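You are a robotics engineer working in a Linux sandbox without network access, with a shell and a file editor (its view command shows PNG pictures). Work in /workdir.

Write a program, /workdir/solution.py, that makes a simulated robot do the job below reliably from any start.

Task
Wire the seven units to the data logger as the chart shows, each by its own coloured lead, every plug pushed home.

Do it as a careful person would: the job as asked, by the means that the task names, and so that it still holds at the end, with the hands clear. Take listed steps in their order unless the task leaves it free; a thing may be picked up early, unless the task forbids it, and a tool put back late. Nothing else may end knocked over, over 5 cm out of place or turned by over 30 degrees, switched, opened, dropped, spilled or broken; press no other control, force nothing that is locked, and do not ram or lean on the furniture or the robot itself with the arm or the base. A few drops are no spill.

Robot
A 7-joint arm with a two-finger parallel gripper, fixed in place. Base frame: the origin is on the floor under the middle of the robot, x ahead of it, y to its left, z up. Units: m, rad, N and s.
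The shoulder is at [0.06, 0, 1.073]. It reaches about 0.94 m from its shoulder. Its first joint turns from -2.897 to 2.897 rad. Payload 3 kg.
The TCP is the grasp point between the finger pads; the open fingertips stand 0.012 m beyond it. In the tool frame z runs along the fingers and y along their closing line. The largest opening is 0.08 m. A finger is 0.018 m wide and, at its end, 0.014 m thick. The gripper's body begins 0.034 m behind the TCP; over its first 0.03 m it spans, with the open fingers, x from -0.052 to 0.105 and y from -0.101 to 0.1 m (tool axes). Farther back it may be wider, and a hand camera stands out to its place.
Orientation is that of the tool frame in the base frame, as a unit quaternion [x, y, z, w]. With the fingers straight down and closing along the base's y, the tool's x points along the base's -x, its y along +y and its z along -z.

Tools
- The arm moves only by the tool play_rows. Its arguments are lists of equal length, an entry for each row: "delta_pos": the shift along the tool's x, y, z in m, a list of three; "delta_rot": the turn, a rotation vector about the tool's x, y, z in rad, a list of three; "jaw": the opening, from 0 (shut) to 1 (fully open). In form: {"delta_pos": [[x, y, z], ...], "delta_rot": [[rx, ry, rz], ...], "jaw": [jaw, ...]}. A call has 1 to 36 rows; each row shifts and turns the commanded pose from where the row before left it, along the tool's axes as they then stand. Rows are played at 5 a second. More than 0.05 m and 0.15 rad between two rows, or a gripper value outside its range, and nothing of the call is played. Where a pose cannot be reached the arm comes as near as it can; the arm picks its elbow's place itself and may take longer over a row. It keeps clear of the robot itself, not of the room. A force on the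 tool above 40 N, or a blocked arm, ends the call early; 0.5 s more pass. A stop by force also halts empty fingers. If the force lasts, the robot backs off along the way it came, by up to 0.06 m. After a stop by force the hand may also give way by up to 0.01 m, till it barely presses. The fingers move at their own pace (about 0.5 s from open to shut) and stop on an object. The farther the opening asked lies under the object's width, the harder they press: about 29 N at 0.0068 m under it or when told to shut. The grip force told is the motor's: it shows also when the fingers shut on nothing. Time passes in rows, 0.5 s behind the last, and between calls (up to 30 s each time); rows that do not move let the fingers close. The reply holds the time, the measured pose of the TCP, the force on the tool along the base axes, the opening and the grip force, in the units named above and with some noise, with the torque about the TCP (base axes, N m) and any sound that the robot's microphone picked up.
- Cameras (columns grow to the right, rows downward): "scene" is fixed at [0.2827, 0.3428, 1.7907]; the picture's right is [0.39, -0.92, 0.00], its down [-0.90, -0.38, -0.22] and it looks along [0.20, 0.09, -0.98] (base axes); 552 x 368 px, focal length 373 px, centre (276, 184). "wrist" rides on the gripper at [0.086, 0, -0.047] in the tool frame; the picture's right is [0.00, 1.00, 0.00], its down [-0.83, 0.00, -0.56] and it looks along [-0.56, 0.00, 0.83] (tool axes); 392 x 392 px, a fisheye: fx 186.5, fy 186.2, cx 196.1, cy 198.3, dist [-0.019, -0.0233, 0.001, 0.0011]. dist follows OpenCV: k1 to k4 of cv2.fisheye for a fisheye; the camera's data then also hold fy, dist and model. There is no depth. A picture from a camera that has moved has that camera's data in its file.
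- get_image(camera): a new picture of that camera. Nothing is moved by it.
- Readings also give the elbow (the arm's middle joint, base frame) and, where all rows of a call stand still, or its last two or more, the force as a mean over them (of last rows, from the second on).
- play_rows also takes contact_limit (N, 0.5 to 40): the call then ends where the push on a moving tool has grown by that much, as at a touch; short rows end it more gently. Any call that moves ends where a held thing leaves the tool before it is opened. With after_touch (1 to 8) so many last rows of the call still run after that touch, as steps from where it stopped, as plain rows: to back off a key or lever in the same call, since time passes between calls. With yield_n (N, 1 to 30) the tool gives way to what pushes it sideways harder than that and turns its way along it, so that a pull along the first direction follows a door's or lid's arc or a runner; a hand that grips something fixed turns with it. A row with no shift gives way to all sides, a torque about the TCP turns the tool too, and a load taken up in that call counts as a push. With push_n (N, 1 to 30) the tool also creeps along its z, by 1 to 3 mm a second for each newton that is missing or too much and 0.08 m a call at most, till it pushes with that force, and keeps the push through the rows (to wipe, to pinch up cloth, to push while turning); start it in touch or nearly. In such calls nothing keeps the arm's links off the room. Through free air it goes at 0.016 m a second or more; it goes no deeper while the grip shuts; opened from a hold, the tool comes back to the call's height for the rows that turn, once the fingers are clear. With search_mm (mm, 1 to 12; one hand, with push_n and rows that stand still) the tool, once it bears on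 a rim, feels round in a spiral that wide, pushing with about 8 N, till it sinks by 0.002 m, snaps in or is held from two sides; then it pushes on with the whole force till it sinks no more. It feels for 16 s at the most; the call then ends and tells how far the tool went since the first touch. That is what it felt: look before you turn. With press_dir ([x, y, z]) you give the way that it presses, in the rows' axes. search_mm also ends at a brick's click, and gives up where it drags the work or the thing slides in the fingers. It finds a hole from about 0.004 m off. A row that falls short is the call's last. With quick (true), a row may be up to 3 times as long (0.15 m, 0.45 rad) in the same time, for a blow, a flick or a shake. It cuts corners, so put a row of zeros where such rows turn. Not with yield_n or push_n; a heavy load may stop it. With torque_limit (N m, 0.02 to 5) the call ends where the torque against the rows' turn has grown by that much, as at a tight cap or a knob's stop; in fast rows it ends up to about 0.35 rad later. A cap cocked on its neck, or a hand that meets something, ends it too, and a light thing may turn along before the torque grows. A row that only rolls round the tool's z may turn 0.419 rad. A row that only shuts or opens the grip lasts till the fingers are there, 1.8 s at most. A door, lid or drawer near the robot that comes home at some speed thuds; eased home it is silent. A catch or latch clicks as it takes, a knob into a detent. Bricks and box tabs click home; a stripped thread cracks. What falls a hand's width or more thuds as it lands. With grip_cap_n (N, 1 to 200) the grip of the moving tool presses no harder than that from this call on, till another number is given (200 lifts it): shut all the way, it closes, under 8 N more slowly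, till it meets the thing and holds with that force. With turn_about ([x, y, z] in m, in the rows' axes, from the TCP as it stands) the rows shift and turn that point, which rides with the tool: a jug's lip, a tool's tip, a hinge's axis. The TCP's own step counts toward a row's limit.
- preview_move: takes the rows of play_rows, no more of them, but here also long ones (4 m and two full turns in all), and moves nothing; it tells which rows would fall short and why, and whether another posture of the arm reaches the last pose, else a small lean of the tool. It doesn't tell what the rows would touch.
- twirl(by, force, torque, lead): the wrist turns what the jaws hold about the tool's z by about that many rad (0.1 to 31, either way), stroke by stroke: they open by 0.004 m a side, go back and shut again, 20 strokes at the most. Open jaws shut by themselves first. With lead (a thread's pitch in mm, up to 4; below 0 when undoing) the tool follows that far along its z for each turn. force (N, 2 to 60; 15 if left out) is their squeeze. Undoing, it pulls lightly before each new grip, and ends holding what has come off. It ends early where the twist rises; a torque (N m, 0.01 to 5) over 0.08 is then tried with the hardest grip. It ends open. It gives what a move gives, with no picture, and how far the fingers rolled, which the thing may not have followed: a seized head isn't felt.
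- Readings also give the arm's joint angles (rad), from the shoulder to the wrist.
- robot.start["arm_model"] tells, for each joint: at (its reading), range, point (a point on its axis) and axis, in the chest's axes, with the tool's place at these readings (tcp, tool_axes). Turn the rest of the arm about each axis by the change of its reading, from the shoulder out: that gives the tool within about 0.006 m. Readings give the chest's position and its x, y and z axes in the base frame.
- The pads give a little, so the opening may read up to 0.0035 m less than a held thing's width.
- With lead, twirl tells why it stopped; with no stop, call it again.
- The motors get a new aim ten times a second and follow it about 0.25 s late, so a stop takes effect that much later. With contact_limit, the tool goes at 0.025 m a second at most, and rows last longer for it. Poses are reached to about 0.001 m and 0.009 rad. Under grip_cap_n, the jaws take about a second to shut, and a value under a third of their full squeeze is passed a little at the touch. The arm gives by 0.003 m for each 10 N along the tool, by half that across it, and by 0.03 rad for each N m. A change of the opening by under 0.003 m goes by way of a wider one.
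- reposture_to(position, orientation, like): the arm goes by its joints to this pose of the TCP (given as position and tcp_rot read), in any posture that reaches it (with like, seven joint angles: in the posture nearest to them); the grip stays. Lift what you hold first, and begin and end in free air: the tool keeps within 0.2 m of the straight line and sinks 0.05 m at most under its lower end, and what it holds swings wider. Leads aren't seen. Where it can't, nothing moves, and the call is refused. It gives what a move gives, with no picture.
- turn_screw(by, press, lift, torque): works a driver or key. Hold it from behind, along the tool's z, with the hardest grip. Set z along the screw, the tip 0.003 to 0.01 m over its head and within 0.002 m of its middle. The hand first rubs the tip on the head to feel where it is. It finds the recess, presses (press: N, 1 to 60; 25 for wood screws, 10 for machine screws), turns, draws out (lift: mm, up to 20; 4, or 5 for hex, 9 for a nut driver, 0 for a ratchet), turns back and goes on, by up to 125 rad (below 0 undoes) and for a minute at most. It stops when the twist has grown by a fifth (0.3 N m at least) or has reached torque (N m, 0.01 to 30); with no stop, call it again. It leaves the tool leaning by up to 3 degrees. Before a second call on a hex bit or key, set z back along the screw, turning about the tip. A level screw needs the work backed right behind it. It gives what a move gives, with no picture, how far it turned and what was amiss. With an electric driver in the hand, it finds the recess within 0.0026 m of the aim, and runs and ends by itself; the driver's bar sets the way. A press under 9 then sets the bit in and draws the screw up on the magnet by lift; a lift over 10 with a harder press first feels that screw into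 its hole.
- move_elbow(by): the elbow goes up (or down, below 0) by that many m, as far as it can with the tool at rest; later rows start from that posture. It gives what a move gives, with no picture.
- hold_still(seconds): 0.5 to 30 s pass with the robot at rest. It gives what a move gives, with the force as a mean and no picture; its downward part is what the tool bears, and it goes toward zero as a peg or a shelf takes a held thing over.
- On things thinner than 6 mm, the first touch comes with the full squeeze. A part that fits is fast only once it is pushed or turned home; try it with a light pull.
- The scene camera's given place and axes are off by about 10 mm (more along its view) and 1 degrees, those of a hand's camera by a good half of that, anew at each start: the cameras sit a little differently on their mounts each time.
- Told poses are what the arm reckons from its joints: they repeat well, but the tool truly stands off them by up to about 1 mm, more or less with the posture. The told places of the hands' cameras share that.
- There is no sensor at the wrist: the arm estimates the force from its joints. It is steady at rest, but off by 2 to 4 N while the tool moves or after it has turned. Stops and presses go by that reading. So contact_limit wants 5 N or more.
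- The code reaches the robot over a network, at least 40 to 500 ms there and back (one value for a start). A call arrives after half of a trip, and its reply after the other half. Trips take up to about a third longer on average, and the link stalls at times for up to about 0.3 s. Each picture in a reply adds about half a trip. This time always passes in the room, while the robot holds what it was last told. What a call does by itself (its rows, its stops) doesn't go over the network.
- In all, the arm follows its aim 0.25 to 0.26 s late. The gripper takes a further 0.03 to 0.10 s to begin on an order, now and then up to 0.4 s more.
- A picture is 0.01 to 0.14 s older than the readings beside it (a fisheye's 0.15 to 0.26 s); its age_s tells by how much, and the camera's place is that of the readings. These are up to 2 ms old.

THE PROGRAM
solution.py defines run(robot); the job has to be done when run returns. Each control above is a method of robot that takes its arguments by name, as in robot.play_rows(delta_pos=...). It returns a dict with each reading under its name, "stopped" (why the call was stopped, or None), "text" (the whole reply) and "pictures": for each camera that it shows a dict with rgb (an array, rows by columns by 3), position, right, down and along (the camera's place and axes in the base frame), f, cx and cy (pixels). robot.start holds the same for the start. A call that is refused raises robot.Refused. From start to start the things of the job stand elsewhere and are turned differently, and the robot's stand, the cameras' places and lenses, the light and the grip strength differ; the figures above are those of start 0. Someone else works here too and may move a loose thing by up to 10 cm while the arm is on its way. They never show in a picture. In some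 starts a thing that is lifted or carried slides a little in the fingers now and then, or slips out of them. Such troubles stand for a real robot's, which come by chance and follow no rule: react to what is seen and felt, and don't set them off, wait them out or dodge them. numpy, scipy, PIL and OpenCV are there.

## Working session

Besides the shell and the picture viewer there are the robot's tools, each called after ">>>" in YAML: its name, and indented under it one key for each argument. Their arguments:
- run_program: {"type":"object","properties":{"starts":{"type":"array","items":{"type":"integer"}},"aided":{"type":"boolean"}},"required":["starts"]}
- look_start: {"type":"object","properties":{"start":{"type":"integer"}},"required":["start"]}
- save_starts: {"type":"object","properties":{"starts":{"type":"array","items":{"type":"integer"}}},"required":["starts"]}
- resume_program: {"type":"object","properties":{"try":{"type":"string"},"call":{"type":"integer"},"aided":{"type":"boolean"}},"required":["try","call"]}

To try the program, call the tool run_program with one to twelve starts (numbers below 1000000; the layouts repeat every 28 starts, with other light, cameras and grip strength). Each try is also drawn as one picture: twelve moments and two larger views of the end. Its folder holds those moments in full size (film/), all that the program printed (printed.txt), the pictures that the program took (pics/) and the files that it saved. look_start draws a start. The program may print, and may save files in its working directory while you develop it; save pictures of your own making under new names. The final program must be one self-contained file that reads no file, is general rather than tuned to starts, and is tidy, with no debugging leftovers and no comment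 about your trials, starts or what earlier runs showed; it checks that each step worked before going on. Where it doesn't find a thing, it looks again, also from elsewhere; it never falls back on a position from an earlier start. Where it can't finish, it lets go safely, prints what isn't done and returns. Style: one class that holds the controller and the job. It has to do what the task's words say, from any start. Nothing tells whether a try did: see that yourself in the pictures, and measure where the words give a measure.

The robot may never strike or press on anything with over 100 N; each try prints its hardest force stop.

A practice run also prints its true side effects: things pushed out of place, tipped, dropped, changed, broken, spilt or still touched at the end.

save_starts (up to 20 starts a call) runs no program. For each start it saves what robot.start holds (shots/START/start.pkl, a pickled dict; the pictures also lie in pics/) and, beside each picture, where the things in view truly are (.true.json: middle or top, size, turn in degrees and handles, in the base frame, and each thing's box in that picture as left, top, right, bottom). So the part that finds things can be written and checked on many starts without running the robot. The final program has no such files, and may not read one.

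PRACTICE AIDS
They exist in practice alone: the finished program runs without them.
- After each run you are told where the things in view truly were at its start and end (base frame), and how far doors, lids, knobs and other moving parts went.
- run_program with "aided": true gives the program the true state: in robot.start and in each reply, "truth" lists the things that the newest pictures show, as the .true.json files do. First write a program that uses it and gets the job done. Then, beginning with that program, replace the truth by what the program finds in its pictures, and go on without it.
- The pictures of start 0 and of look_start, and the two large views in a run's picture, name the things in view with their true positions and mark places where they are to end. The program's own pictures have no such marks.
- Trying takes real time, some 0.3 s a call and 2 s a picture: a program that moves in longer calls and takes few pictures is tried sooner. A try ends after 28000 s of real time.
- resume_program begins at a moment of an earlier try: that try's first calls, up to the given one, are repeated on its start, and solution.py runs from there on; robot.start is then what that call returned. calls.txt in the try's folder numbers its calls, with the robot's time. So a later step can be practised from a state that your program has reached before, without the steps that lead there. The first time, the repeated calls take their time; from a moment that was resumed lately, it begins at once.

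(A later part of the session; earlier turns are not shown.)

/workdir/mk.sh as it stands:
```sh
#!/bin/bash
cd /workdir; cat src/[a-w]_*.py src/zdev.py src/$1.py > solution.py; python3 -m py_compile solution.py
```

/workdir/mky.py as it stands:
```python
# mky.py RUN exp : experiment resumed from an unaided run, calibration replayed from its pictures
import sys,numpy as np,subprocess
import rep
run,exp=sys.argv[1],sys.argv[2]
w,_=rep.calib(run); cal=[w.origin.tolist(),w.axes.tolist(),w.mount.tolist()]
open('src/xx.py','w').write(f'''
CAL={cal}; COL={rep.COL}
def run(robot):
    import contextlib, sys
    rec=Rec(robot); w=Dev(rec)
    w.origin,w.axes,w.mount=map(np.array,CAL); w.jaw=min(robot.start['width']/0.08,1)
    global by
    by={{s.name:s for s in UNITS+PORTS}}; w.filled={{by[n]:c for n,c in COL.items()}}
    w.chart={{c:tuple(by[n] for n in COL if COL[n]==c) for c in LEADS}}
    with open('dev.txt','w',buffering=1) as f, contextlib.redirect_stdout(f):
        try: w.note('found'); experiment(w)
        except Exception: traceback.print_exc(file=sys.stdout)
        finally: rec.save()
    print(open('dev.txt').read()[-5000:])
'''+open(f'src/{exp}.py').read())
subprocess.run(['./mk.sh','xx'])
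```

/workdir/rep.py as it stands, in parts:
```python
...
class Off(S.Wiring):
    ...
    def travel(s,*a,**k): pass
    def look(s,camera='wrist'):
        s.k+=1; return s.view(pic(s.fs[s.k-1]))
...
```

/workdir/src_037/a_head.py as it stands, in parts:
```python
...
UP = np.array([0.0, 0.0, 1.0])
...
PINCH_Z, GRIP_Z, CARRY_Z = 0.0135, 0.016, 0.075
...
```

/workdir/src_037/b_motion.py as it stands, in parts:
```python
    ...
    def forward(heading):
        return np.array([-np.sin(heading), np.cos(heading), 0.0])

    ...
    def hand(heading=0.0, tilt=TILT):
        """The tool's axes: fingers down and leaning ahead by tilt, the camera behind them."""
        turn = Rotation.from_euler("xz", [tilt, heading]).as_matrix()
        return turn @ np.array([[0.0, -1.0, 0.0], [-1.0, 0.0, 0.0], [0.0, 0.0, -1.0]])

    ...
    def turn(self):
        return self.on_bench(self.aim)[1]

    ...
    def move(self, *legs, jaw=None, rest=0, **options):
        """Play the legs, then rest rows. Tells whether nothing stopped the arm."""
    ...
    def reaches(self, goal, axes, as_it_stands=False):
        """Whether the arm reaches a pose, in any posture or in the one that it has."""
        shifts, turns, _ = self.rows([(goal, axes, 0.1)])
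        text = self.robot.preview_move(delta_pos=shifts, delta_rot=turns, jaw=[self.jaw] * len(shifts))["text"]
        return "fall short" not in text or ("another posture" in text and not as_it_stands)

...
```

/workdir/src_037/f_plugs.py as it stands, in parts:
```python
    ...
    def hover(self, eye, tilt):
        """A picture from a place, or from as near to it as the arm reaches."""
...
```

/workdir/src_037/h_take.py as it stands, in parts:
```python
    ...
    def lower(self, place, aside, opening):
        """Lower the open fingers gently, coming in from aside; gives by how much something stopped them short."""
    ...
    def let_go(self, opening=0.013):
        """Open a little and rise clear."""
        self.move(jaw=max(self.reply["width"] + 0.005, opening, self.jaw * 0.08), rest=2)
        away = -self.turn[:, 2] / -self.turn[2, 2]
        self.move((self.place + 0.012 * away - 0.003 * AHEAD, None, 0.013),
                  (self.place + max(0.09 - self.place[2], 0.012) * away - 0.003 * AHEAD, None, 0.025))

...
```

```bash
cd /workdir; cat src/f_plugs.py src/g_map.py
```

```text
    # ---------------------------------------------------------------- seeing leads and plugs

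    @staticmethod
    def whiteness(rgb):
        """How surely each pixel is paler than the table round it, and set off from it by an edge."""
        pale = rgb.min(2)
        unshaded = cv2.blur(np.where(rgb.max(2) < 0.3, 1, pale), (3, 3))
        unshaded = cv2.morphologyEx(unshaded, cv2.MORPH_CLOSE, np.ones((21, 21)))
        usual = np.maximum(cv2.morphologyEx(unshaded, cv2.MORPH_OPEN, np.ones((45, 45))),
                           cv2.medianBlur(np.uint8(np.clip(unshaded * 100, 1, 255)), 81) / np.float32(100))
        slope = np.hypot(*np.gradient(np.log(cv2.GaussianBlur(rgb.mean(2), (0, 0), 1) + 0.05)))
        _, areas = cv2.connectedComponents(np.uint8(slope < 0.02), connectivity=4)
        sizes = np.bincount(areas.ravel())
        table = (np.bincount(areas.ravel(), np.ravel(pale > 1.12 * usual)) < 0.6 * sizes) & (sizes > 150)
        beside = cv2.dilate(cv2.blur(pale, (3, 3)) * (table[areas] & (areas > 0)), np.ones((9, 9)))
        return np.clip((pale / np.maximum(usual, beside) - 1.05) / 0.14, 0, 1)

    def lead_masks(self, view):
        """For each lead, how surely each pixel of a hand's picture shows it."""
        if view.leads is None:
            ground = self.grid(np.arange(-0.44, 0.36, 0.004), np.arange(-0.3, -0.02, 0.004), 0.0)
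            table = self.pick(view.rgb, self.project(view, ground)).reshape(-1, 3)
            rgb = view.rgb / np.median(table[table.sum(1) > 40], 0)
            hue, depth, light = cv2.split(cv2.cvtColor(rgb, cv2.COLOR_RGB2HSV))
            chroma = depth * light
            depth = chroma / (light + 0.15)
            nearest = np.argmin([np.abs((hue - own + 180) % 360 - 180) for own in HUES.values()], 0)
            view.leads = {}
            for i, colour in enumerate(HUES):
                own = chroma * (nearest == i)
                full = np.maximum(cv2.dilate(own, np.ones((5, 5))), 0.22)
                view.leads[colour] = np.clip(2.5 * own / full - 0.8, 0, 1) * np.clip((depth - 0.12) / 0.1, 0, 1)
            view.leads["white"] = self.whiteness(rgb) * (depth < 0.25)
        return view.leads

    @staticmethod
    def plug_parts(colour):
        """Corners of what surely shows a plug's colour (body, sleeve), of what may, and of its tip."""
        kind = LEADS[colour]
        half = np.array([kind.width, BODY, kind.height]) / 2
        body = np.array([signs * (half - BEVEL * (1 - edge))
                         for signs in product((-1, 1), repeat=3) for edge in np.eye(3)])

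        def cone(*rings):
            return np.array([[radius * np.cos(a), -BODY / 2 - back, radius * np.sin(a)]
                             for a in np.arange(8) * np.pi / 4 for radius, back in rings])

        lit = body[body[:, 2] > 0] if colour == "white" else body
        tip = np.array(list(product((-0.5, 0.5), (0, 1), (-0.5, 0.5)))) * [kind.mouth[0], kind.tip, kind.mouth[1]]
        return lit, cone((0.002, 0), (0.001, 0.016)), body, cone((0.0045, 0), (0.004, 0.02)), tip + BODY / 2 * AHEAD

    def outside(self, view, points, pixels):
        """How far the pixels lie outside the outline of a convex part."""
        corners = self.project(view, points)
        corners = corners[cv2.convexHull(corners.astype(np.float32), returnPoints=False)[:, 0]]
        normals = (np.roll(corners, -1, 0) - corners)[:, ::-1] * [1, -1]
        normals /= np.linalg.norm(normals, axis=1, keepdims=True) + 1e-9
        return (pixels @ normals.T - (corners * normals).sum(1)).max(1)

    def shape(self, view, parts):
        """A mask of the pixels that convex parts, each given by its corners, take up in a picture."""
        mask = np.zeros(view.rgb.shape[:2], np.float32)
        for part in parts:
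            corners = self.project(view, part).reshape(-1, 2)
            if corners.min() > -1000:
                cv2.fillConvexPoly(mask, cv2.convexHull(np.int32(corners * 16)), 1, shift=4)
        return mask

    def outline(self, view, plugs, parts=slice(2, 4)):
        return self.shape(view, [plug.centre + part @ plug.axes.T
                                 for plug in plugs for part in self.plug_parts(plug.colour)[parts]])

    def hidden(self, view, colour, others=()):
        """How surely other leads or the other plugs hide each pixel."""
        masks = [mask for other, mask in self.lead_masks(view).items() if other != colour]
        return cv2.dilate(np.max(masks + [self.outline(view, others), view.ignored], 0), np.ones((2, 2)))

    def patch(self, view, plug, others):
        """The pixels round a plug, how much they show of its lead and how little they are hidden."""
        middle = self.project(view, plug.centre)
        reach = 0.033 * view.focal[0] / np.linalg.norm(plug.centre - self.eye(view)[0])
        rows, columns = np.indices(view.rgb.shape[:2])
        near = np.hypot(columns - middle[0], rows - middle[1]) < reach
        return (np.column_stack([columns[near], rows[near]]), self.lead_masks(view)[plug.colour][near],
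                1 - self.hidden(view, plug.colour, others)[near])

    def fit_plug(self, views, plug, spread, others=(), steps=20):
        """The plug, shifted and turned in its own axes within about the spread, that best fits the pictures."""
        parts, spread = self.plug_parts(plug.colour), np.array(spread)
        patches = [self.patch(view, plug, others) for view in views]
        shown, clear = (np.concatenate([patch[i] for patch in patches]) for i in (1, 2))

        def posed(units):
            change = np.zeros(6)
            change[spread > 0] = units * spread[spread > 0]
            return plug.centre + plug.axes @ change[:3], plug.axes @ Rotation.from_rotvec(change[3:]).as_matrix()

        def distances(units, parts):
            centre, axes = posed(units)
            return np.hstack([[self.outside(view, centre + part @ axes.T, pixels) for part in parts]
                              for view, (pixels, _, _) in zip(views, patches)])

        def misses(units):
            cover = 0.5 - 0.5 * np.tanh(distances(units, parts[:4]))
            return np.r_[(np.clip(shown, cover[:2].max(0), cover.max(0)) - shown) * clear, units]

        fit = least_squares(misses, np.zeros(np.count_nonzero(spread)), max_nfev=steps, ftol=1e-3)
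        lit, sleeve, body, cable, tip = distances(fit.x, parts)
        zones = (lit < -0.5, (sleeve < 0) & (body > 1), (body > 1) & (body < 4) & (cable > 0), (tip < 1) & (body > 1))
        shares = [(shown * clear)[zone].sum() / (0.9 * clear[zone].sum() + 0.1 * zone.sum() + 1) for zone in zones]
        return Plug(plug.colour, *posed(fit.x), np.dot(shares, (1, 0.5, -0.7, -0.3 * (plug.colour != "white"))) - 0.5)

    def plug_guesses(self, colour, evidence, corner, spots):
        """Among spots on a millimetre map of a lead's colour, the likeliest plug and its likeliest reverse."""
        half = LEADS[colour].width / 2
        body = self.grid(np.linspace(0.0015 - half, half - 0.0015, 4), np.linspace(-0.012, 0.012, 7), 0.0)
        tail = self.grid(0.0, -np.linspace(0.016, 0.03, 6), 0.0)
        flanks = self.grid([-half - 0.004, half + 0.004], np.linspace(-0.012, 0.012, 5), 0.0)
        ends = self.grid([-half, half], [-0.02, 0.018], 0.0)
        front = self.grid(np.linspace(-half, half, 5), 0.019, 0.0)
        parts = [part.reshape(-1, 3) for part in (body, tail, flanks, ends, front)]
        weights = np.concatenate([np.full(len(part), weight / len(part))
                                  for part, weight in zip(parts, (1.5, 0.5, -0.4, -0.3, -0.3))])
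        turns = [self.level(heading) for heading in np.arange(24) * np.pi / 12]
        scores = np.array([self.pick(evidence, (spots[:, None] + np.vstack(parts) @ turn.T - corner)[..., :2] / 0.001)
                           @ weights for turn in turns])
        turn, spot = np.unravel_index(scores.argmax(), scores.shape)
        scores[:, np.linalg.norm(spots - spots[spot], axis=1) > 0.01] = -9
        scores[np.abs((np.arange(24) - turn) % 24 - 12) > 3] = -9
        picks = (turn, spot), np.unravel_index(scores.argmax(), scores.shape)
        return [Plug(colour, spots[j], turns[i], 0) for i, j in picks]

    def lying_plugs(self, view, colour):
        """The plugs of one lead that lie on the table in a picture, the surest first."""
        xs = self.eye(view)[0][0] + np.arange(-0.2, 0.2, 0.001)
        ground = self.grid(xs, np.arange(-0.35, -0.002, 0.001), LEADS[colour].height / 2)
        pixels = self.project(view, ground)
        disc = cv2.getStructuringElement(cv2.MORPH_ELLIPSE, (13, 13)).astype(np.float32)
        untried = (np.linalg.norm(pixels - view.centre, axis=2) < 168) & (ground[..., 1] < -0.008)
        seated, found = [self.seated(socket, own) for socket, own in self.filled.items()], []
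        for _ in range(5):
            hidden = self.pick(self.hidden(view, colour, seated + found), pixels)
            shown = self.pick(self.lead_masks(view)[colour], pixels) * (1 - hidden)
            own, other = (cv2.filter2D(mask, -1, disc / disc.sum()) for mask in (shown, hidden))
            spots = ground[untried & (own > 0.4) & (own > 0.75 * (1 - other))][::3]
            if len(spots) < 8:
                break
            guesses = self.plug_guesses(colour, 2 * shown + hidden - 1, ground[0, 0], spots)
            untried &= np.linalg.norm(ground - guesses[0].centre, axis=2) > 0.009
            plug = max((self.fit_plug([view], guess, FLAT_ON_TABLE, seated + found, steps=6) for guess in guesses),
                       key=lambda plug: plug.match)
            found += [plug] * int(plug.match > 0.45 and plug.centre[1] < -0.006)
        found = [self.fit_plug([view], plug, FLAT_ON_TABLE, seated + [p for p in found if p is not plug])
                 for plug in found]
        return sorted((plug for plug in found if plug.match > 0.55), key=lambda plug: -plug.match)

    def hover(self, eye, tilt):
        """A picture from a place, or from as near to it as the arm reaches."""
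        axes = self.hand(0, tilt)
        goal = np.array(eye) - axes @ CAMERA
        inward = (-self.origin @ self.axes - goal) * [1, 1, 0]
        for _ in range(6):
            if self.reaches(goal, axes):
                break
            goal += 0.025 * inward / np.linalg.norm(inward)
        self.travel(goal, axes, jaw=0.08, rest=2)
        return self.look()

    def look_down(self, x, y):
        """A picture from over a place; notes where free plugs lie in it."""
        view = self.hover([x, min(y, HOVER_Y), 0.2], -0.25)
        view.plugs = [plug for colour in LEADS if self.open_ends(colour)
                      for plug in self.lying_plugs(view, colour)[:len(self.open_ends(colour))]]
        self.lying = view.plugs + [
            old for old in self.lying if abs(old.centre[0] - x) > 0.13
            and all(np.linalg.norm(old.centre - plug.centre) > 0.02 for plug in view.plugs)]
        return view

    def seek(self, colour):
        """A picture from over a free plug of the lead, or over both, or None."""
        def middle(plugs):
            spots = np.array([plug.centre[:2] for plug in plugs if plug.colour == colour])
            return [spots[np.linalg.norm(spots - spots[0], axis=1) < 0.09].mean(0)] if len(spots) else []

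        known = [spot + [aside, 0] for spot in middle(self.lying) for aside in (0, -0.06, 0.06)]
        start = known[0][0] if known else self.place[0]
        for place in known + sorted(STATIONS, key=lambda place: abs(place[0] - start)) + CORNERS:
            found = None
            for _ in range(3):
                view = self.look_down(*place)
                seen = middle(view.plugs)
                if not seen:
                    break
                found = view
                if abs(seen[0][0] - place[0]) < 0.03 and abs(min(seen[0][1], HOVER_Y) - min(place[1], HOVER_Y)) < 0.05:
                    break
                place = seen[0]
            if found:
                return found
        return None


    # ---------------------------------------------------------------- mapping the cables

    @staticmethod
    def cells(points):
        return (np.asarray(points)[..., :2] - MAP_CORNER) / 0.001

    def clouds(self, view, others):
        """Points of each lead: what one picture shows of it, at the height where other pictures show it too."""
        eye = self.eye(view)[0]
        xs = np.arange(eye[0] - 0.3, min(eye[0] + 0.3, TABLE_END + 0.04), 0.001)
        ground = self.grid(xs, np.arange(-0.38, 0.03, 0.001), 0.0)
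        pixels = self.project(view, ground)
        for colour, mask in self.lead_masks(view).items():
            shown = self.pick(mask, pixels) > 0.4
            rising = (eye - ground[shown]) / eye[2]
            rays = ground[shown] + HEIGHTS[:, None, None] * rising
            volume = np.zeros((len(HEIGHTS), *shown.shape), np.float32)
            for other in others:
                likely = np.maximum(self.lead_masks(other)[colour], 0.25 * self.hidden(other, colour))
                volume[:, shown] += map_coordinates(likely, self.project(other, rays).T[::-1], order=1).T
            weight, *layers = (cv2.GaussianBlur(layer, (0, 0), 3)[shown] for layer in (np.float32(shown), *volume))
            agreement = np.array(layers) / weight
            best = agreement[1:-1].argmax(0) + 1
            under, peak, over = (agreement[best + step, np.arange(len(best))] for step in (-1, 0, 1))
            height = HEIGHTS[best] + 0.002 * (over - under) / np.maximum(2 * peak - under - over, 1e-6)
            on_face = (ground[shown][:, 1] > 0) & (height > 0.018)
            sure = (peak > 0.7) & (peak >= np.maximum(under, over)) & ~on_face
            yield colour, (ground[shown] + height[:, None] * rising)[sure]

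    def survey(self, *views):
        """Maps of where each lead lies and how high, from pictures from above and two more beside each."""
        counts, sums = ({colour: np.zeros(MAP_SHAPE, np.float32) for colour in LEADS} for _ in range(2))
        middles, plugs, seen = np.array([self.eye(view)[0][0] for view in views]), [], []
        for index, view in enumerate(views):
            def nearest(x):
                return np.abs(np.subtract.outer(x, middles)).argmin(-1) == index

            trio = [view] + [self.hover(self.eye(view)[0] + [aside, -0.05, 0], -0.1) for aside in (0.05, -0.05)]
            for one in trio:
                for colour, points in self.clouds(one, [other for other in trio if other is not one]):
                    cells = np.round(self.cells(points)[:, ::-1]).astype(int)
                    kept = nearest(points[:, 0]) & ((cells >= 0) & (cells < MAP_SHAPE)).all(1)
                    np.add.at(counts[colour], tuple(cells[kept].T), 1)
                    np.add.at(sums[colour], tuple(cells[kept].T), points[kept, 2])
            plugs += [plug for plug in view.plugs if nearest(plug.centre[0])]
            seen += trio
        counts, sums = ({colour: cv2.blur(layer, (3, 3)) for colour, layer in maps.items()} for maps in (counts, sums))
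        return SimpleNamespace(cover={colour: np.minimum(count / 2.4, 1) for colour, count in counts.items()},
                               height={colour: sums[colour] / (counts[colour] + 1e-6) for colour in LEADS},
                               plugs=plugs, views=seen)

    def survey_table(self):
        return self.survey(*[self.look_down(*place) for place in STATIONS])

    def stroke(self, points, thickness):
        """A map of the cells along a line through the points."""
        return cv2.polylines(np.zeros(MAP_SHAPE, np.float32), [np.int32(self.cells(points))], False, 1, thickness)

    def follow(self, scene, colour, place, heading, steps, taken=0):
        """Points and headings along a cable, backwards from a place on it, passing by the cells that are taken."""
        own = scene.cover[colour] * (1 - taken)
        other = np.max([cover for lead, cover in scene.cover.items() if lead != colour], 0) + taken
        likely, bends, path, blind = np.maximum(own, 0.3 * np.minimum(other, 1)), np.linspace(-0.5, 0.5, 21), [], 0
        likely, heights = cv2.blur(np.float32(likely), (3, 3)), np.float32(own * scene.height[colour])
        while len(path) < steps and blind < 8:
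            rays = place - np.array([np.outer(np.arange(2, 18) * 0.001, self.forward(heading + b)) for b in bends])
            best = np.argmax(self.pick(likely, self.cells(rays)).mean(1) - 0.3 * bends ** 2)
            shown, height = (self.pick(np.float32(layer), self.cells(rays))[best, :5].mean()
                             for layer in (own, heights))
            heading += bends[best]
            place = place - 0.004 * self.forward(heading)
            place[2] = height / shown if shown > 0.2 else place[2]
            blind = 0 if shown > 0.2 else blind + 1
            path.append((place, heading))
        return path[:len(path) - blind]

    def trace(self, scene, plug, steps=55, taken=0):
        start = plug.centre - plug.axes[:, 1] * (BODY / 2 + SLEEVE)
        return self.follow(scene, plug.colour, start, self.heading(plug.axes), steps, taken)

    def seated_strand(self, scene, colour, steps=55):
        """The cable that leaves a lead's plugged-in end, and a map of the cells of its first half."""
        for twin in self.seated_ends(colour):
            path = self.trace(scene, twin, steps)
            return path, self.stroke([twin.centre] + [place for place, _ in path[:55]], 7)
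        return [], 0

    def own_cable(self, scene, plug):
        """The cable behind a free plug, told from the strand that leaves the lead's plugged-in end."""
        return self.trace(scene, plug, taken=self.seated_strand(scene, plug.colour)[1])

    def both_ways(self, scene, colour, taken):
        """The paths to either side from a place on the longest piece of a cable that is not taken."""
        cable = cv2.morphologyEx(np.uint8(scene.cover[colour] * (1 - taken) > 0.6), cv2.MORPH_OPEN, np.ones((3, 3)))
        _, labels, stats, _ = cv2.connectedComponentsWithStats(cable)
        if stats[1:, cv2.CC_STAT_AREA].max(initial=0) < 80:
            return []
        cells = np.argwhere(labels == 1 + stats[1:, cv2.CC_STAT_AREA].argmax())
        middle = cells[len(cells) // 8]
        way = np.linalg.svd(cells[np.linalg.norm(cells - middle, axis=1) < 10] - middle)[2][0]
        start = np.r_[MAP_CORNER + 0.001 * middle[::-1], scene.height[colour][tuple(middle)]]
        one, other = (self.follow(scene, colour, start, np.arctan2(-way[1], way[0]) + turn, 130, taken)
                      for turn in (0, np.pi))
        whole = [(place, heading + np.pi) for place, heading in other[::-1]] + one
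        return [whole, [(place, heading + np.pi) for place, heading in whole[::-1]]] if whole else []

    def loose_ends(self, scene, colour):
        """The free plugs of a lead, each with its cable, found by following the cable to its ends."""
        strand, taken = self.seated_strand(scene, colour, 130)
        paths = self.both_ways(scene, colour, taken) if len(strand) < 95 else []
        if strand:
            joint = strand[:55][-1][0]
            paths = [max(paths, key=lambda path: np.linalg.norm(path[-1][0] - joint), default=strand[55:])]
        for path in paths:
            unseen = np.clip(CABLE + BODY + SLEEVE - 0.004 * (len(path) + len(strand[:55])), 0, 0.06)
            path = [(place, (heading + 2 * np.pi) % (2 * np.pi) - np.pi) for place, heading in path[::-1]]
            if len(path) > 12:
                end, heading = path[0][0], path[2][1]
                hidden = unseen * (end[1] > -0.01)
                yield (Plug(colour, end + (hidden - BODY / 2) * self.forward(heading), self.level(heading), 0),
                       path[max(round((BODY + SLEEVE - hidden) / 0.004), 0):][:55])
```

```bash
cd /workdir; ls runs | tail -30; cat big.py sheet.py rep.py; cat src/y4.py; sed -n 215,232p runs/041_start121/calls.txt | cut -c1-200; cat runs/041_start121/printed.txt | head -60
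```

```text
037_start42
037_start43
037_start44
037_start45
038_start104
038_start105
038_start106
038_start107
038_start108
038_start109
038_start94
038_start95
039_start102
039_start103
039_start110
039_start111
039_start89
039_start90
039_start91
039_start96
040_start102
041_start112
041_start113
041_start114
041_start115
041_start116
041_start120
041_start121
041_start125
042_start125
import sys, cv2, numpy as np
run=sys.argv[1]; ims=[]
for n in sys.argv[2:]:
    im=cv2.imread(f'runs/{run}/pics/{int(n):03d}_wrist.png')[10:300, 30:362]
    im=cv2.resize(im,None,fx=1.4,fy=1.4,interpolation=cv2.INTER_CUBIC)
    im=np.clip((im/255.)**0.8*255,0,255).astype(np.uint8)
    cv2.putText(im,n,(3,14),0,0.5,(0,255,255),1); ims.append(im)
while len(ims)%4: ims.append(ims[0]*0)
cv2.imwrite('v/a.png',np.vstack([np.hstack(ims[i:i+4]) for i in range(0,len(ims),4)]))
import sys, glob, os
import numpy as np, cv2
run=sys.argv[1]; a,b=int(sys.argv[2]),int(sys.argv[3]); step=int(sys.argv[4]) if len(sys.argv)>4 else 1
fs=sorted(glob.glob(f'runs/{run}/pics/*_wrist.png'), key=lambda f:int(os.path.basename(f).split('_')[0]))
fs=[f for f in fs if a<=int(os.path.basename(f).split('_')[0])<=b][::step]
ims=[]
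for f in fs:
    im=cv2.imread(f)[10:300, 10:382]
    im=cv2.resize(im,None,fx=0.72,fy=0.72,interpolation=cv2.INTER_AREA)
    im=np.clip((im/255.)**0.7*255,0,255).astype(np.uint8)
    cv2.putText(im,os.path.basename(f).split('_')[0],(3,14),0,0.5,(0,255,255),1)
    ims.append(im)
n=7
while len(ims)%n: ims.append(ims[0]*0)
cv2.imwrite(sys.argv[5] if len(sys.argv)>5 else 'v/a.png',np.vstack([np.hstack(ims[i:i+n]) for i in range(0,len(ims),n)]))
print(len(fs))
import sys, glob, os, json, pickle, importlib
import numpy as np, cv2
from multiprocessing import Pool
S=importlib.import_module(os.environ.get('SOL','sol_038'))
def pic(f):
    d=json.load(open(f[:-4]+'.json')); d['rgb']=cv2.imread(f)[...,::-1].copy(); return d
def files(run): return sorted(glob.glob(f'runs/{run}/pics/*_wrist.png'), key=lambda f:int(os.path.basename(f).split('_')[0]))
class Off(S.Wiring):
    def __init__(s,run):
        s.fs=files(run); s.k=1
        class R: start={'position':[0,0,1],'tcp_rot':[0,1,0,0],'pictures':{'scene':pic(f'runs/{run}/pics/000_scene.png')}}
        super().__init__(R)
    def travel(s,*a,**k): pass
    def look(s,camera='wrist'):
        s.k+=1; return s.view(pic(s.fs[s.k-1]))
COL=dict(zip([u.name for u in S.UNITS],S.LEADS)); COL.update({f'port {i+1}':c for i,c in enumerate('green red blue yellow purple white orange'.split())})
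def calib(run):
    w=Off(run); w.find_devices(); z=w.origin[2]; w.adjust((np.r_[w.origin[:2],0.7397],w.axes),0.0001); return w,z
def one(run):
    w,z=calib(run); w.filled={s:COL[s.name] for s in S.UNITS+S.PORTS}
    views={}
    for f in w.fs[-22:]:
        v=w.view(pic(f)); e=w.eye(v)[0]
        for x in S.SEAT_STATIONS:
            if abs(e[0]-x)<0.045 and abs(e[2]-0.18)<0.015 and -0.11<e[1]<-0.04 and abs(w.eye(v)[1][0,2])<0.1: views[x]=v
    w.hover=lambda eye,tilt: views[eye[0]]
    seen=w.sight_plugs(S.UNITS+S.PORTS)
    return run,z,[(s.name,1000*w.gap(seen[s]),np.degrees(w.heading(seen[s].axes)),seen[s].match) for s in S.UNITS+S.PORTS]
if __name__=='__main__':
    runs=sorted(os.path.basename(r) for p in sys.argv[1:] for r in glob.glob(f'runs/{p}*'))
    with Pool(2) as p:
        res=p.map(one,runs)
    print(' '*22,' '.join(f'{s.name[:6]:>6}' for s in S.UNITS+S.PORTS))
    for run,z,l in res: print(f'{run:14} {z:.4f} ',' '.join(f'{g:6.1f}' for n,g,h,m in l))
    for run,z,l in res: print(f'{run:14} head   ',' '.join(f'{h:6.1f}' for n,g,h,m in l))
def truth(w,k):
    w.hover([k.x,-0.06,0.18],0.1)
    r=w.robot.log[-1][2]
    for t in r.get('truth',[]):
        if t['name'].endswith('plug'):
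            c=(np.array(t['centre'])-w.origin)@w.axes
            if abs(c[0]-k.x)<0.015: print('  truth',k.name,t['name'],t['centre'],t['yaw'],t.get('tilt'))
def experiment(w):
    for name in NAMES:
        k=by[name]; truth(w,k)
        tilt,roll=w.stance(k); depth=-BODY/2
        turn=Rotation.from_rotvec(roll*AHEAD).as_matrix()
        w.travel(np.array([k.x,depth,SOCKET_Z])+turn@[0,-0.008,0.032],turn@w.hand(0,tilt),jaw=k.kind.width+0.009)
        w.regrip(k,depth,tilt,roll); print(name,'gripped',w.sounds,w.reply['width'])
        y0=w.measured_place()[1]; p0=w.place
        def st(tag): print('  ',tag,'dy %.2f'%(1000*(w.measured_place()[1]-y0)),(np.array(w.reply['wrist_force'])@w.axes).round(1),w.sounds)
        w.move(rest=3); st('rest')
        w.push(p0[1]+0.006,24); w.move(rest=3); st('push')
        w.move((p0,None,0.002),rest=3); st('back')
        for d in (0.0005,0.001,0.0015,0.002,0.003,0.004):
            w.move((p0-d*AHEAD,None,0.002),rest=3); st('pull %.1f'%(1000*d))
            if 'pop' in w.sounds: break
        w.push(p0[1]+0.006,24); w.move(rest=3); st('push')
        w.move((w.place-0.0005*AHEAD,None,0.002)); w.let_go(); truth(w,k); w.sounds=[]
NAMES=['SONAR']
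215 313.4 s preview_move
216 314.8 s play_rows
217 315.0 s get_image
218 315.2 s preview_move
219 316.8 s play_rows
220 316.9 s get_image
221 320.4 s preview_move
222 322.3 s play_rows
223 322.4 s get_image
224 324.3 s play_rows
225 325.8 s play_rows
226 327.4 s play_rows
227 328.5 s play_rows
228 328.7 s preview_move
229 332.0 s play_rows
230 333.4 s play_rows
231 336.0 s play_rows
232 337.3 s play_rows
the fingers closed to 0.0115 m on the white plug
the fingers closed to 0.0115 m on the white plug
the fingers closed to 0.0115 m on the white plug
the fingers closed to 0.0115 m on the white plug
the fingers closed to 0.0000 m on the red lead
the fingers closed to 0.0115 m on the white plug
the fingers closed to 0.0115 m on the white plug
the white plug has come out of SONAR
the fingers closed to 0.0115 m on the white plug
the fingers closed to 0.0115 m on the white plug
the fingers closed to 0.0115 m on the white plug
the fingers closed to 0.0115 m on the white plug
the fingers closed to 0.0000 m on the white lead
the fingers closed to 0.0000 m on the white lead
the fingers closed to 0.0000 m on the white lead
the fingers closed to 0.0112 m on the white plug
the fingers closed to 0.0115 m on the white plug
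the fingers closed to 0.0115 m on the white plug
Not done: the white lead is not plugged into port 6.
Not done: the white lead is not plugged into SONAR.
```

```bash
cd /workdir; python3 sheet.py 041_start121 120 330 2 v/a.png; ls runs/041_start121/pics | sed -n 1,200p | tr '\n' ' ' | cut -c1-2500
```

```text
18
000_scene.json 000_scene.png 000_wrist.json 000_wrist.png 003_wrist.json 003_wrist.png 006_wrist.json 006_wrist.png 008_wrist.json 008_wrist.png 011_wrist.json 011_wrist.png 013_wrist.json 013_wrist.png 016_wrist.json 016_wrist.png 018_wrist.json 018_wrist.png 021_wrist.json 021_wrist.png 024_wrist.json 024_wrist.png 028_wrist.json 028_wrist.png 031_wrist.json 031_wrist.png 035_wrist.json 035_wrist.png 039_wrist.json 039_wrist.png 043_wrist.json 043_wrist.png 046_wrist.json 046_wrist.png 050_wrist.json 050_wrist.png 053_wrist.json 053_wrist.png 057_wrist.json 057_wrist.png 060_wrist.json 060_wrist.png 069_wrist.json 069_wrist.png 073_wrist.json 073_wrist.png 076_wrist.json 076_wrist.png 080_wrist.json 080_wrist.png 099_wrist.json 099_wrist.png 1001_wrist.json 1001_wrist.png 1014_wrist.json 1014_wrist.png 1017_wrist.json 1017_wrist.png 1020_wrist.json 1020_wrist.png 1022_wrist.json 1022_wrist.png 102_wrist.json 102_wrist.png 1034_wrist.json 1034_wrist.png 1037_wrist.json 1037_wrist.png 1040_wrist.json 1040_wrist.png 1043_wrist.json 1043_wrist.png 1047_wrist.json 1047_wrist.png 106_wrist.json 106_wrist.png 1071_wrist.json 1071_wrist.png 1074_wrist.json 1074_wrist.png 1077_wrist.json 1077_wrist.png 1080_wrist.json 1080_wrist.png 1083_wrist.json 1083_wrist.png 109_wrist.json 109_wrist.png 127_wrist.json 127_wrist.png 131_wrist.json 131_wrist.png 134_wrist.json 134_wrist.png 137_wrist.json 137_wrist.png 150_wrist.json 150_wrist.png 154_wrist.json 154_wrist.png 157_wrist.json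 157_wrist.png 160_wrist.json 160_wrist.png 175_wrist.json 175_wrist.png 178_wrist.json 178_wrist.png 181_wrist.json 181_wrist.png 185_wrist.json 185_wrist.png 187_wrist.json 187_wrist.png 201_wrist.json 201_wrist.png 205_wrist.json 205_wrist.png 208_wrist.json 208_wrist.png 211_wrist.json 211_wrist.png 228_wrist.json 228_wrist.png 231_wrist.json 231_wrist.png 234_wrist.json 234_wrist.png 236_wrist.json 236_wrist.png 249_wrist.json 249_wrist.png 253_wrist.json 253_wrist.png 256_wrist.json 256_wrist.png 259_wrist.json 259_wrist.png 273_wrist.json 273_wrist.png 276_wrist.json 276_wrist.png 279_wrist.json 279_wrist.png 283_wrist.json 283_wrist.png 296_wrist.json 296_wrist.png 300_wrist.json 300_wrist.png 303_wrist.json 303_wrist.png 306_wrist.json 306_wrist.png 322_wrist.json 322_wrist.png 325_wrist.json 325_wrist.png 328_wrist.json 328_wrist.png 331_wrist.json 331_wrist.png 349_wrist.json 349_wrist.png 353_wrist.json 353_wrist.png 356_wrist.json 356_wrist.png 359_wrist.json 359_wrist.png 375_w
```

View /workdir/v/a.png

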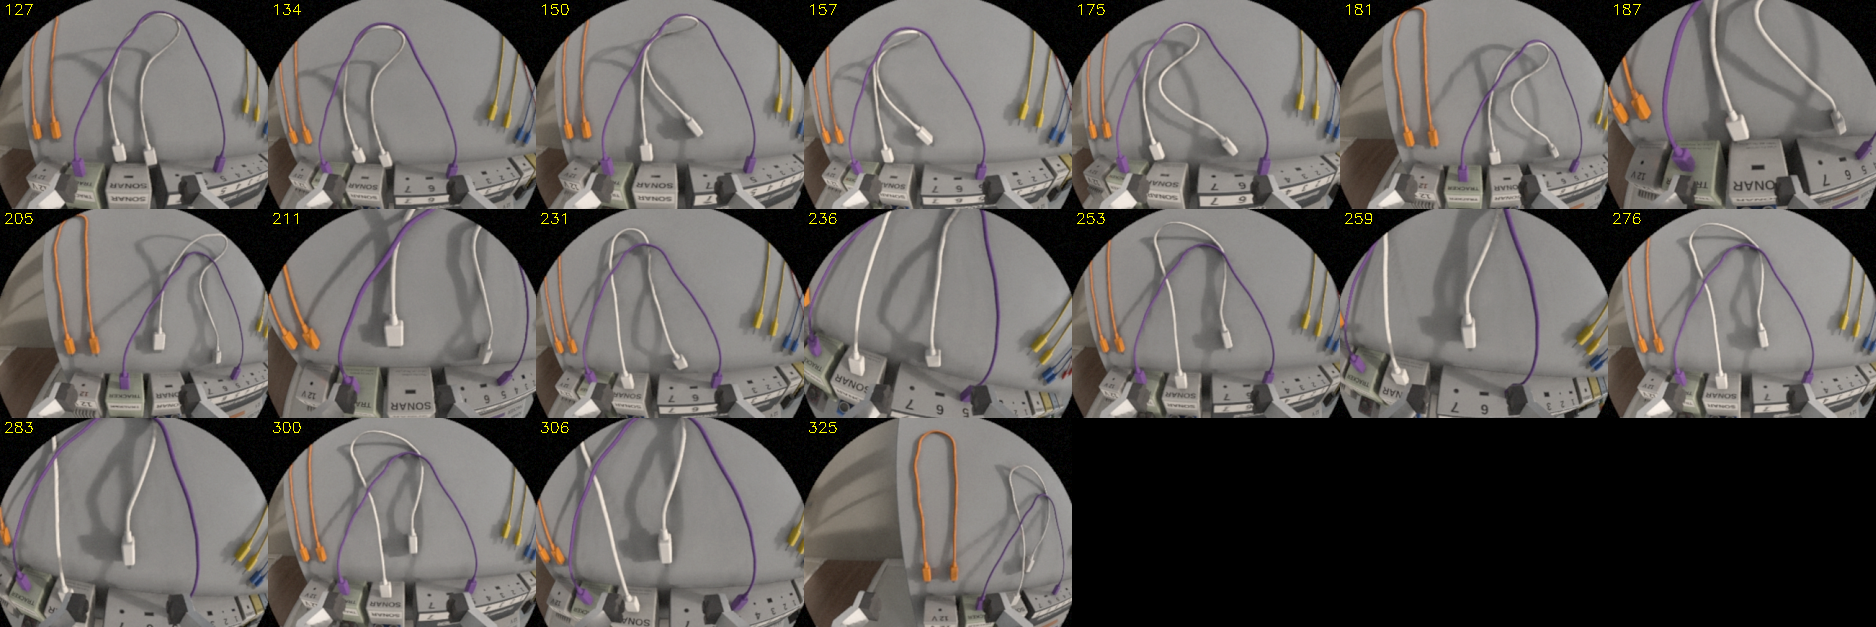

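```bash
cd /workdir; cat > src/ylib.py <<'EOF'
def state(w,colour):
    out=[]
    for t in w.reply['truth']:
        if t['name']==colour+' plug':
            c=(np.array(t['centre'])-w.origin)@w.axes; y=np.radians(t['yaw']+90); h=np.array([np.cos(y),np.sin(y),0])@w.axes
            if c[1]<-0.02 or c[2]<0.03 or c[2]>0.05: out.append((c,np.arctan2(-h[0],h[1]),t['foot_top_z'][1]-t['foot_top_z'][0],t.get('tilt')))
    return out
def show(w,colour,tag):
    print(f'[{len(w.robot.log)-1}]',tag,'W',w.reply['width'],[(np.round(c*1000).astype(int).tolist(),round(np.degrees(h)),round(t*1000),k) for c,h,t,k in state(w,colour)],w.sounds[-2:])
def free(w,colour,near):
    return min(state(w,colour),key=lambda s:np.linalg.norm(s[0][:2]-near[:2]))
def grab(w,colour,near):
    c,h,t,k=free(w,colour,near); p=np.r_[(c-0.0025*w.forward(h))[:2],GRIP_Z]
    w.travel(np.r_[p[:2],0.08],w.hand(h,0.15),jaw=0.03); w.look(); c,h,t,k=free(w,colour,c); p=np.r_[(c-0.0025*w.forward(h))[:2],GRIP_Z+max(c[2]-0.009,0)]
    w.lower(p,np.zeros(3),0.028); w.move(jaw=0,rest=1); show(w,colour,'grab'); return h
def rolled(w,h,r,tilt=0.1):
    return Rotation.from_rotvec(r*w.forward(h)).as_matrix()@w.hand(h,tilt)
def hand_heading(w):
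    y=-w.turn[:,1]; return np.arctan2(y[1],y[0])
def drop(w,colour,spot,h,r):
    axes=rolled(w,h,r); w.move((np.r_[spot[:2],CARRY_Z],axes,0.02)); show(w,colour,'before drop'); w.move(jaw=0.04,rest=3)
    up=np.r_[spot[:2],CARRY_Z+0.04]; w.move((up,axes,0.02),(up,w.hand(h,0.1),0.02)); w.look(); show(w,colour,'DROPPED')
def airturn(w,colour,spot,h,r,gap=0.024,rows=3):
    axes=rolled(w,h,r,0); w.move((spot,w.hand(h,0),0.02))
    if not w.reaches(spot,axes,True): print('not reached',r); return False
    w.move((spot,axes,0.02),rest=1); show(w,colour,'rolled %.2f'%r); w.look()
    w.move(jaw=gap,rest=rows); show(w,colour,'opened'); w.look()
    w.move(jaw=0,rest=1); show(w,colour,'shut'); w.look()
    w.move((spot,w.hand(h,0),0.02)); show(w,colour,'upright'); return True
EOF
cat > exp.sh <<'EOF'
#!/bin/bash
cd /workdir; cat src/ylib.py - > src/y5.py; python3 mky.py $1 y5
EOF
chmod +x exp.sh; ./exp.sh 041_start121 <<'EOF'
def experiment(w):
    w.jaw=0; w.move(rest=1); w.look(); print([t for t in w.reply['truth'] if t['name']=='white plug']); show(w,'white','start'); h=hand_heading(w); print(h,w.place)
    here=w.place; w.move((here+0.025*UP,None,0.012))
    spot=np.array([here[0],-0.12,0.13])
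    for r in (1.57,-1.57,1.3,-1.3):
        w.move((spot,w.hand(h,0),0.02)); print(r,w.reaches(spot,rolled(w,h,r,0),True))
    for r in (1.57,-1.57):
        if airturn(w,'white',spot,h,r): break
EOF
```

```text
(no output)
```

>>> resume_program:
  try: "041_start121"
  call: 227
  aided: true

```text
start 121: the program ran to its end; ended at 349 s after 22 calls; force stops 0; side effects: none; picture: runs/043_start121/film.png
truly, at the start (base frame, m): red lead middle [0.383, 0.302, 0.743]; red plug middle [0.372, 0.44, 0.746], turned -7.0 degrees; red plug middle [0.409, 0.433, 0.746], turned 2.0 degrees; green lead middle [0.159, 0.346, 0.741]; green plug middle [0.253, 0.443, 0.746], turned -54.0 degrees; green plug middle [0.281, 0.404, 0.746], turned -54.0 degrees; yellow lead middle [0.432, 0.194, 0.743]; yellow plug middle [0.527, 0.297, 0.746], turned -44.0 degrees; yellow plug middle [0.552, 0.253, 0.746], turned -52.0 degrees; blue lead middle [0.377, 0.309, 0.745]; blue plug middle [0.477, 0.403, 0.747], turned -54.0 degrees; blue plug middle [0.503, 0.362, 0.747], turned -56.0 degrees; white lead middle [0.638, 0.071, 0.743]; white plug middle [0.762, 0.124, 0.746], turned -56.0 degrees; white plug middle [0.736, 0.164, 0.746], turned -56.0 degrees; purple lead middle [0.547, 0.133, 0.743]
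truly, at the end (base frame, m): red lead middle [0.383, 0.302, 0.743]; red plug middle [0.372, 0.44, 0.746], turned -7.0 degrees; red plug middle [0.409, 0.433, 0.746], turned 2.0 degrees; green lead middle [0.159, 0.346, 0.741]; green plug middle [0.253, 0.443, 0.746], turned -54.0 degrees; green plug middle [0.281, 0.404, 0.746], turned -54.0 degrees; yellow lead middle [0.432, 0.194, 0.743]; yellow plug middle [0.527, 0.297, 0.746], turned -44.0 degrees; yellow plug middle [0.552, 0.253, 0.746], turned -52.0 degrees; blue lead middle [0.377, 0.309, 0.745]; blue plug middle [0.477, 0.403, 0.747], turned -54.0 degrees; blue plug middle [0.503, 0.362, 0.747], turned -56.0 degrees; white lead middle [0.669, 0.06, 0.753]; white plug middle [0.778, 0.163, 0.78], turned -45.0 degrees; white plug middle [0.719, 0.153, 0.749], turned -125.0 degrees; purple lead middle [0.666, 0.104, 0.762]
frame [0.6543 0.3049 0.7397] mount [6.6, 2.2, 5.0, -9.2, -0.6, 0.6]
[{'name': 'white plug', 'centre': [0.778, 0.163, 0.78], 'size': [0.018, 0.012, 0.047], 'yaw': -45.0, 'tilt': 90, 'foot_top_z': [0.774, 0.786]}, {'name': 'white plug', 'centre': [0.683, 0.171, 0.749], 'size': [0.018, 0.012, 0.047], 'yaw': -28.0, 'tilt': 90, 'foot_top_z': [0.74, 0.758]}]
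[2] start W 0.0115 [([115, -74, 9], 17, 18, 90)] []
0.24483979354260127 [ 0.11544427 -0.07581611  0.01716347]
1.57 False
-1.57 True
1.3 True
-1.3 True
not reached 1.57
[16] rolled -1.57 W 0.0112 [([124, -117, 130], 1, 12, 90)] []
   [18] HEARD ['heard: thud']
[18] opened W 0.0235 [([153, -61, 9], -80, 19, 88)] []
[20] shut W 0.0 [([153, -61, 9], -80, 19, 88)] []
[22] upright W 0.0 [([153, -61, 9], -80, 19, 88)] []
```

```bash
cd /workdir; ./exp.sh 041_start121 <<'EOF'
def experiment(w):
    C='white'; w.jaw=0; w.move(rest=1); w.look(); show(w,C,'start'); h=hand_heading(w)
    for name in ('roll-','roll+','high','yaw+','yaw-'):
        here=w.place; w.move((here+0.025*UP,None,0.012)); spot=np.array([0.11,-0.12,0.13]); print('==',name)
        if name.startswith('roll'):
            s=1 if name[-1]=='+' else -1
            w.move((spot,w.hand(0,0),0.02))
            r=next(r for r in (2.2,1.9,1.57,1.3,1.0) if w.reaches(spot,rolled(w,0,s*r,0),True))
            w.move((spot,rolled(w,0,s*r,0),0.02),rest=25); show(w,C,'rolled %.2f'%(s*r)); drop(w,C,spot,0,s*0.85)
        if name=='high':
            top=np.array([0.11,-0.2,0.3]); w.move((spot,w.hand(0,0),0.02),(top,w.hand(0,-0.5),0.02),rest=10); show(w,C,'high'); w.look(); w.look('scene'); drop(w,C,spot,0,0.85)
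        if name.startswith('yaw'):
            s=1 if name[-1]=='+' else -1; spot=np.array([0.11-s*0.1,-0.17,0.1])
            w.move((spot,w.hand(s*1.4,0),0.02),rest=3); drop(w,C,spot,s*1.4,0.85*s)
        w.hover([spot[0],-0.15,0.2],-0.25); show(w,C,'seen')
        h=grab(w,C,spot)
        if w.reply['width']>0.016: print('FLAT'); w.let_go(); break
EOF
```

```text
(no output)
```

>>> resume_program:
  try: "041_start121"
  call: 227
  aided: true

```text
start 121: the program ran to its end; ended at 461 s after 90 calls; force stops 3, the hardest at 40 N; side effects: none; picture: runs/044_start121/film.png
truly, at the start (base frame, m): red lead middle [0.383, 0.302, 0.743]; red plug middle [0.372, 0.44, 0.746], turned -7.0 degrees; red plug middle [0.409, 0.433, 0.746], turned 2.0 degrees; green lead middle [0.159, 0.346, 0.741]; green plug middle [0.253, 0.443, 0.746], turned -54.0 degrees; green plug middle [0.281, 0.404, 0.746], turned -54.0 degrees; yellow lead middle [0.432, 0.194, 0.743]; yellow plug middle [0.527, 0.297, 0.746], turned -44.0 degrees; yellow plug middle [0.552, 0.253, 0.746], turned -52.0 degrees; blue lead middle [0.377, 0.309, 0.745]; blue plug middle [0.477, 0.403, 0.747], turned -54.0 degrees; blue plug middle [0.503, 0.362, 0.747], turned -56.0 degrees; white lead middle [0.638, 0.071, 0.743]; white plug middle [0.762, 0.124, 0.746], turned -56.0 degrees; white plug middle [0.736, 0.164, 0.746], turned -56.0 degrees; purple lead middle [0.547, 0.133, 0.743]
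truly, at the end (base frame, m): red lead middle [0.383, 0.302, 0.743]; red plug middle [0.372, 0.44, 0.746], turned -7.0 degrees; red plug middle [0.409, 0.433, 0.746], turned 2.0 degrees; green lead middle [0.159, 0.346, 0.741]; green plug middle [0.253, 0.443, 0.746], turned -54.0 degrees; green plug middle [0.281, 0.404, 0.746], turned -54.0 degrees; yellow lead middle [0.432, 0.194, 0.743]; yellow plug middle [0.527, 0.297, 0.746], turned -44.0 degrees; yellow plug middle [0.552, 0.253, 0.746], turned -52.0 degrees; blue lead middle [0.377, 0.309, 0.745]; blue plug middle [0.477, 0.403, 0.747], turned -54.0 degrees; blue plug middle [0.503, 0.362, 0.747], turned -56.0 degrees; white lead middle [0.664, 0.059, 0.754]; white plug middle [0.778, 0.163, 0.78], turned -45.0 degrees; white plug middle [0.703, 0.154, 0.751], turned -124.0 degrees; purple lead middle [0.667, 0.104, 0.76]
frame [0.6543 0.3049 0.7397] mount [6.6, 2.2, 5.0, -9.2, -0.6, 0.6]
[2] start W 0.0115 [([115, -74, 9], 17, 18, 90)] []
== roll-
   [6] t=336.2 stop: stopped in row 16: the force on the tool passed its limit at 40 N (the readings  [-2.6, -3.8, -3.3]
[6] rolled -2.20 W 0.0112 [([119, -120, 137], -14, 21, 94)] []
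[7] before drop W 0.0115 [([116, -117, 68], -10, 25, 85)] []
[10] DROPPED W 0.0405 [([139, -74, 11], -76, 24, 82)] []
[13] seen W 0.08 [([139, -74, 11], -76, 24, 82)] []
[20] grab W 0.0 [([139, -74, 11], -76, 24, 82)] []
== roll+
[26] rolled 1.90 W 0.0 [([137, -72, 10], -81, 22, 86)] []
[27] before drop W 0.0 [([141, -72, 11], -78, 24, 83)] []
[30] DROPPED W 0.04 [([141, -72, 11], -78, 24, 83)] []
[33] seen W 0.08 [([141, -72, 11], -78, 24, 83)] []
   [37] t=381.9 stop: stopped in row 4: the force on the tool passed its limit at 40 N (the readings a [0.6, 0.8, -1.5]
[40] grab W 0.0 [([141, -72, 11], -78, 24, 83)] []
== high
[42] high W 0.0 [([141, -72, 11], -78, 24, 83)] []
[45] before drop W 0.0 [([141, -72, 11], -78, 24, 83)] []
[48] DROPPED W 0.04 [([141, -72, 11], -78, 24, 83)] []
[51] seen W 0.08 [([141, -72, 11], -78, 24, 83)] []
[58] grab W 0.0 [([141, -72, 11], -78, 24, 83)] []
== yaw+
[61] before drop W 0.0 [([141, -72, 11], -78, 24, 82)] []
[64] DROPPED W 0.04 [([141, -72, 11], -78, 24, 82)] []
[67] seen W 0.08 [([141, -72, 11], -78, 24, 82)] []
   [71] t=434.4 stop: stopped in row 4: the force on the tool passed its limit at 40 N (the readings a [-1.0, -0.5, 1.7]
[74] grab W 0.0 [([141, -72, 11], -78, 24, 82)] []
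== yaw-
[77] before drop W 0.0 [([141, -72, 11], -78, 24, 82)] []
[80] DROPPED W 0.04 [([141, -72, 11], -79, 24, 82)] []
[83] seen W 0.08 [([141, -72, 11], -79, 24, 82)] []
[90] grab W 0.0 [([141, -72, 11], -79, 24, 82)] []
```

```bash
cd /workdir; for d in runs/0[234]*; do n=$(cat $d/printed.txt $d/dev.txt 2>/dev/null | grep -E "closed to 0.01[0-9]+ m on the (white|green|blue|purple) plug" | sed -E 's/.*closed to 0.0([0-9]+) m on the (\w+) plug.*/\2:\1/' | tr '\n' ' '); [ -n "$n" ] && echo "$d $n"; done; ls runs/044_start121/pics
```

```text
runs/030_start16 green:113 
runs/031_start25 green:112 green:112 green:112 green:112 
runs/031_start56 blue:132 blue:132 
runs/037_start42 green:111 
runs/038_start104 green:113 green:113 green:113 
runs/041_start121 white:115 white:115 white:115 white:115 white:115 white:115 white:115 white:115 white:115 white:115 white:112 white:115 white:115 
267_wrist.json
267_wrist.png
275_wrist.json
275_wrist.png
278_wrist.json
278_wrist.png
281_wrist.json
281_wrist.png
297_wrist.json
297_wrist.png
300_wrist.json
300_wrist.png
302_wrist.json
302_wrist.png
311_wrist.json
311_wrist.png
312_scene.json
312_scene.png
316_wrist.json
316_wrist.png
319_wrist.json
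319_wrist.png
321_wrist.json
321_wrist.png
333_wrist.json
333_wrist.png
336_wrist.json
336_wrist.png
338_wrist.json
338_wrist.png
350_wrist.json
350_wrist.png
353_wrist.json
353_wrist.png
355_wrist.json
355_wrist.png
```

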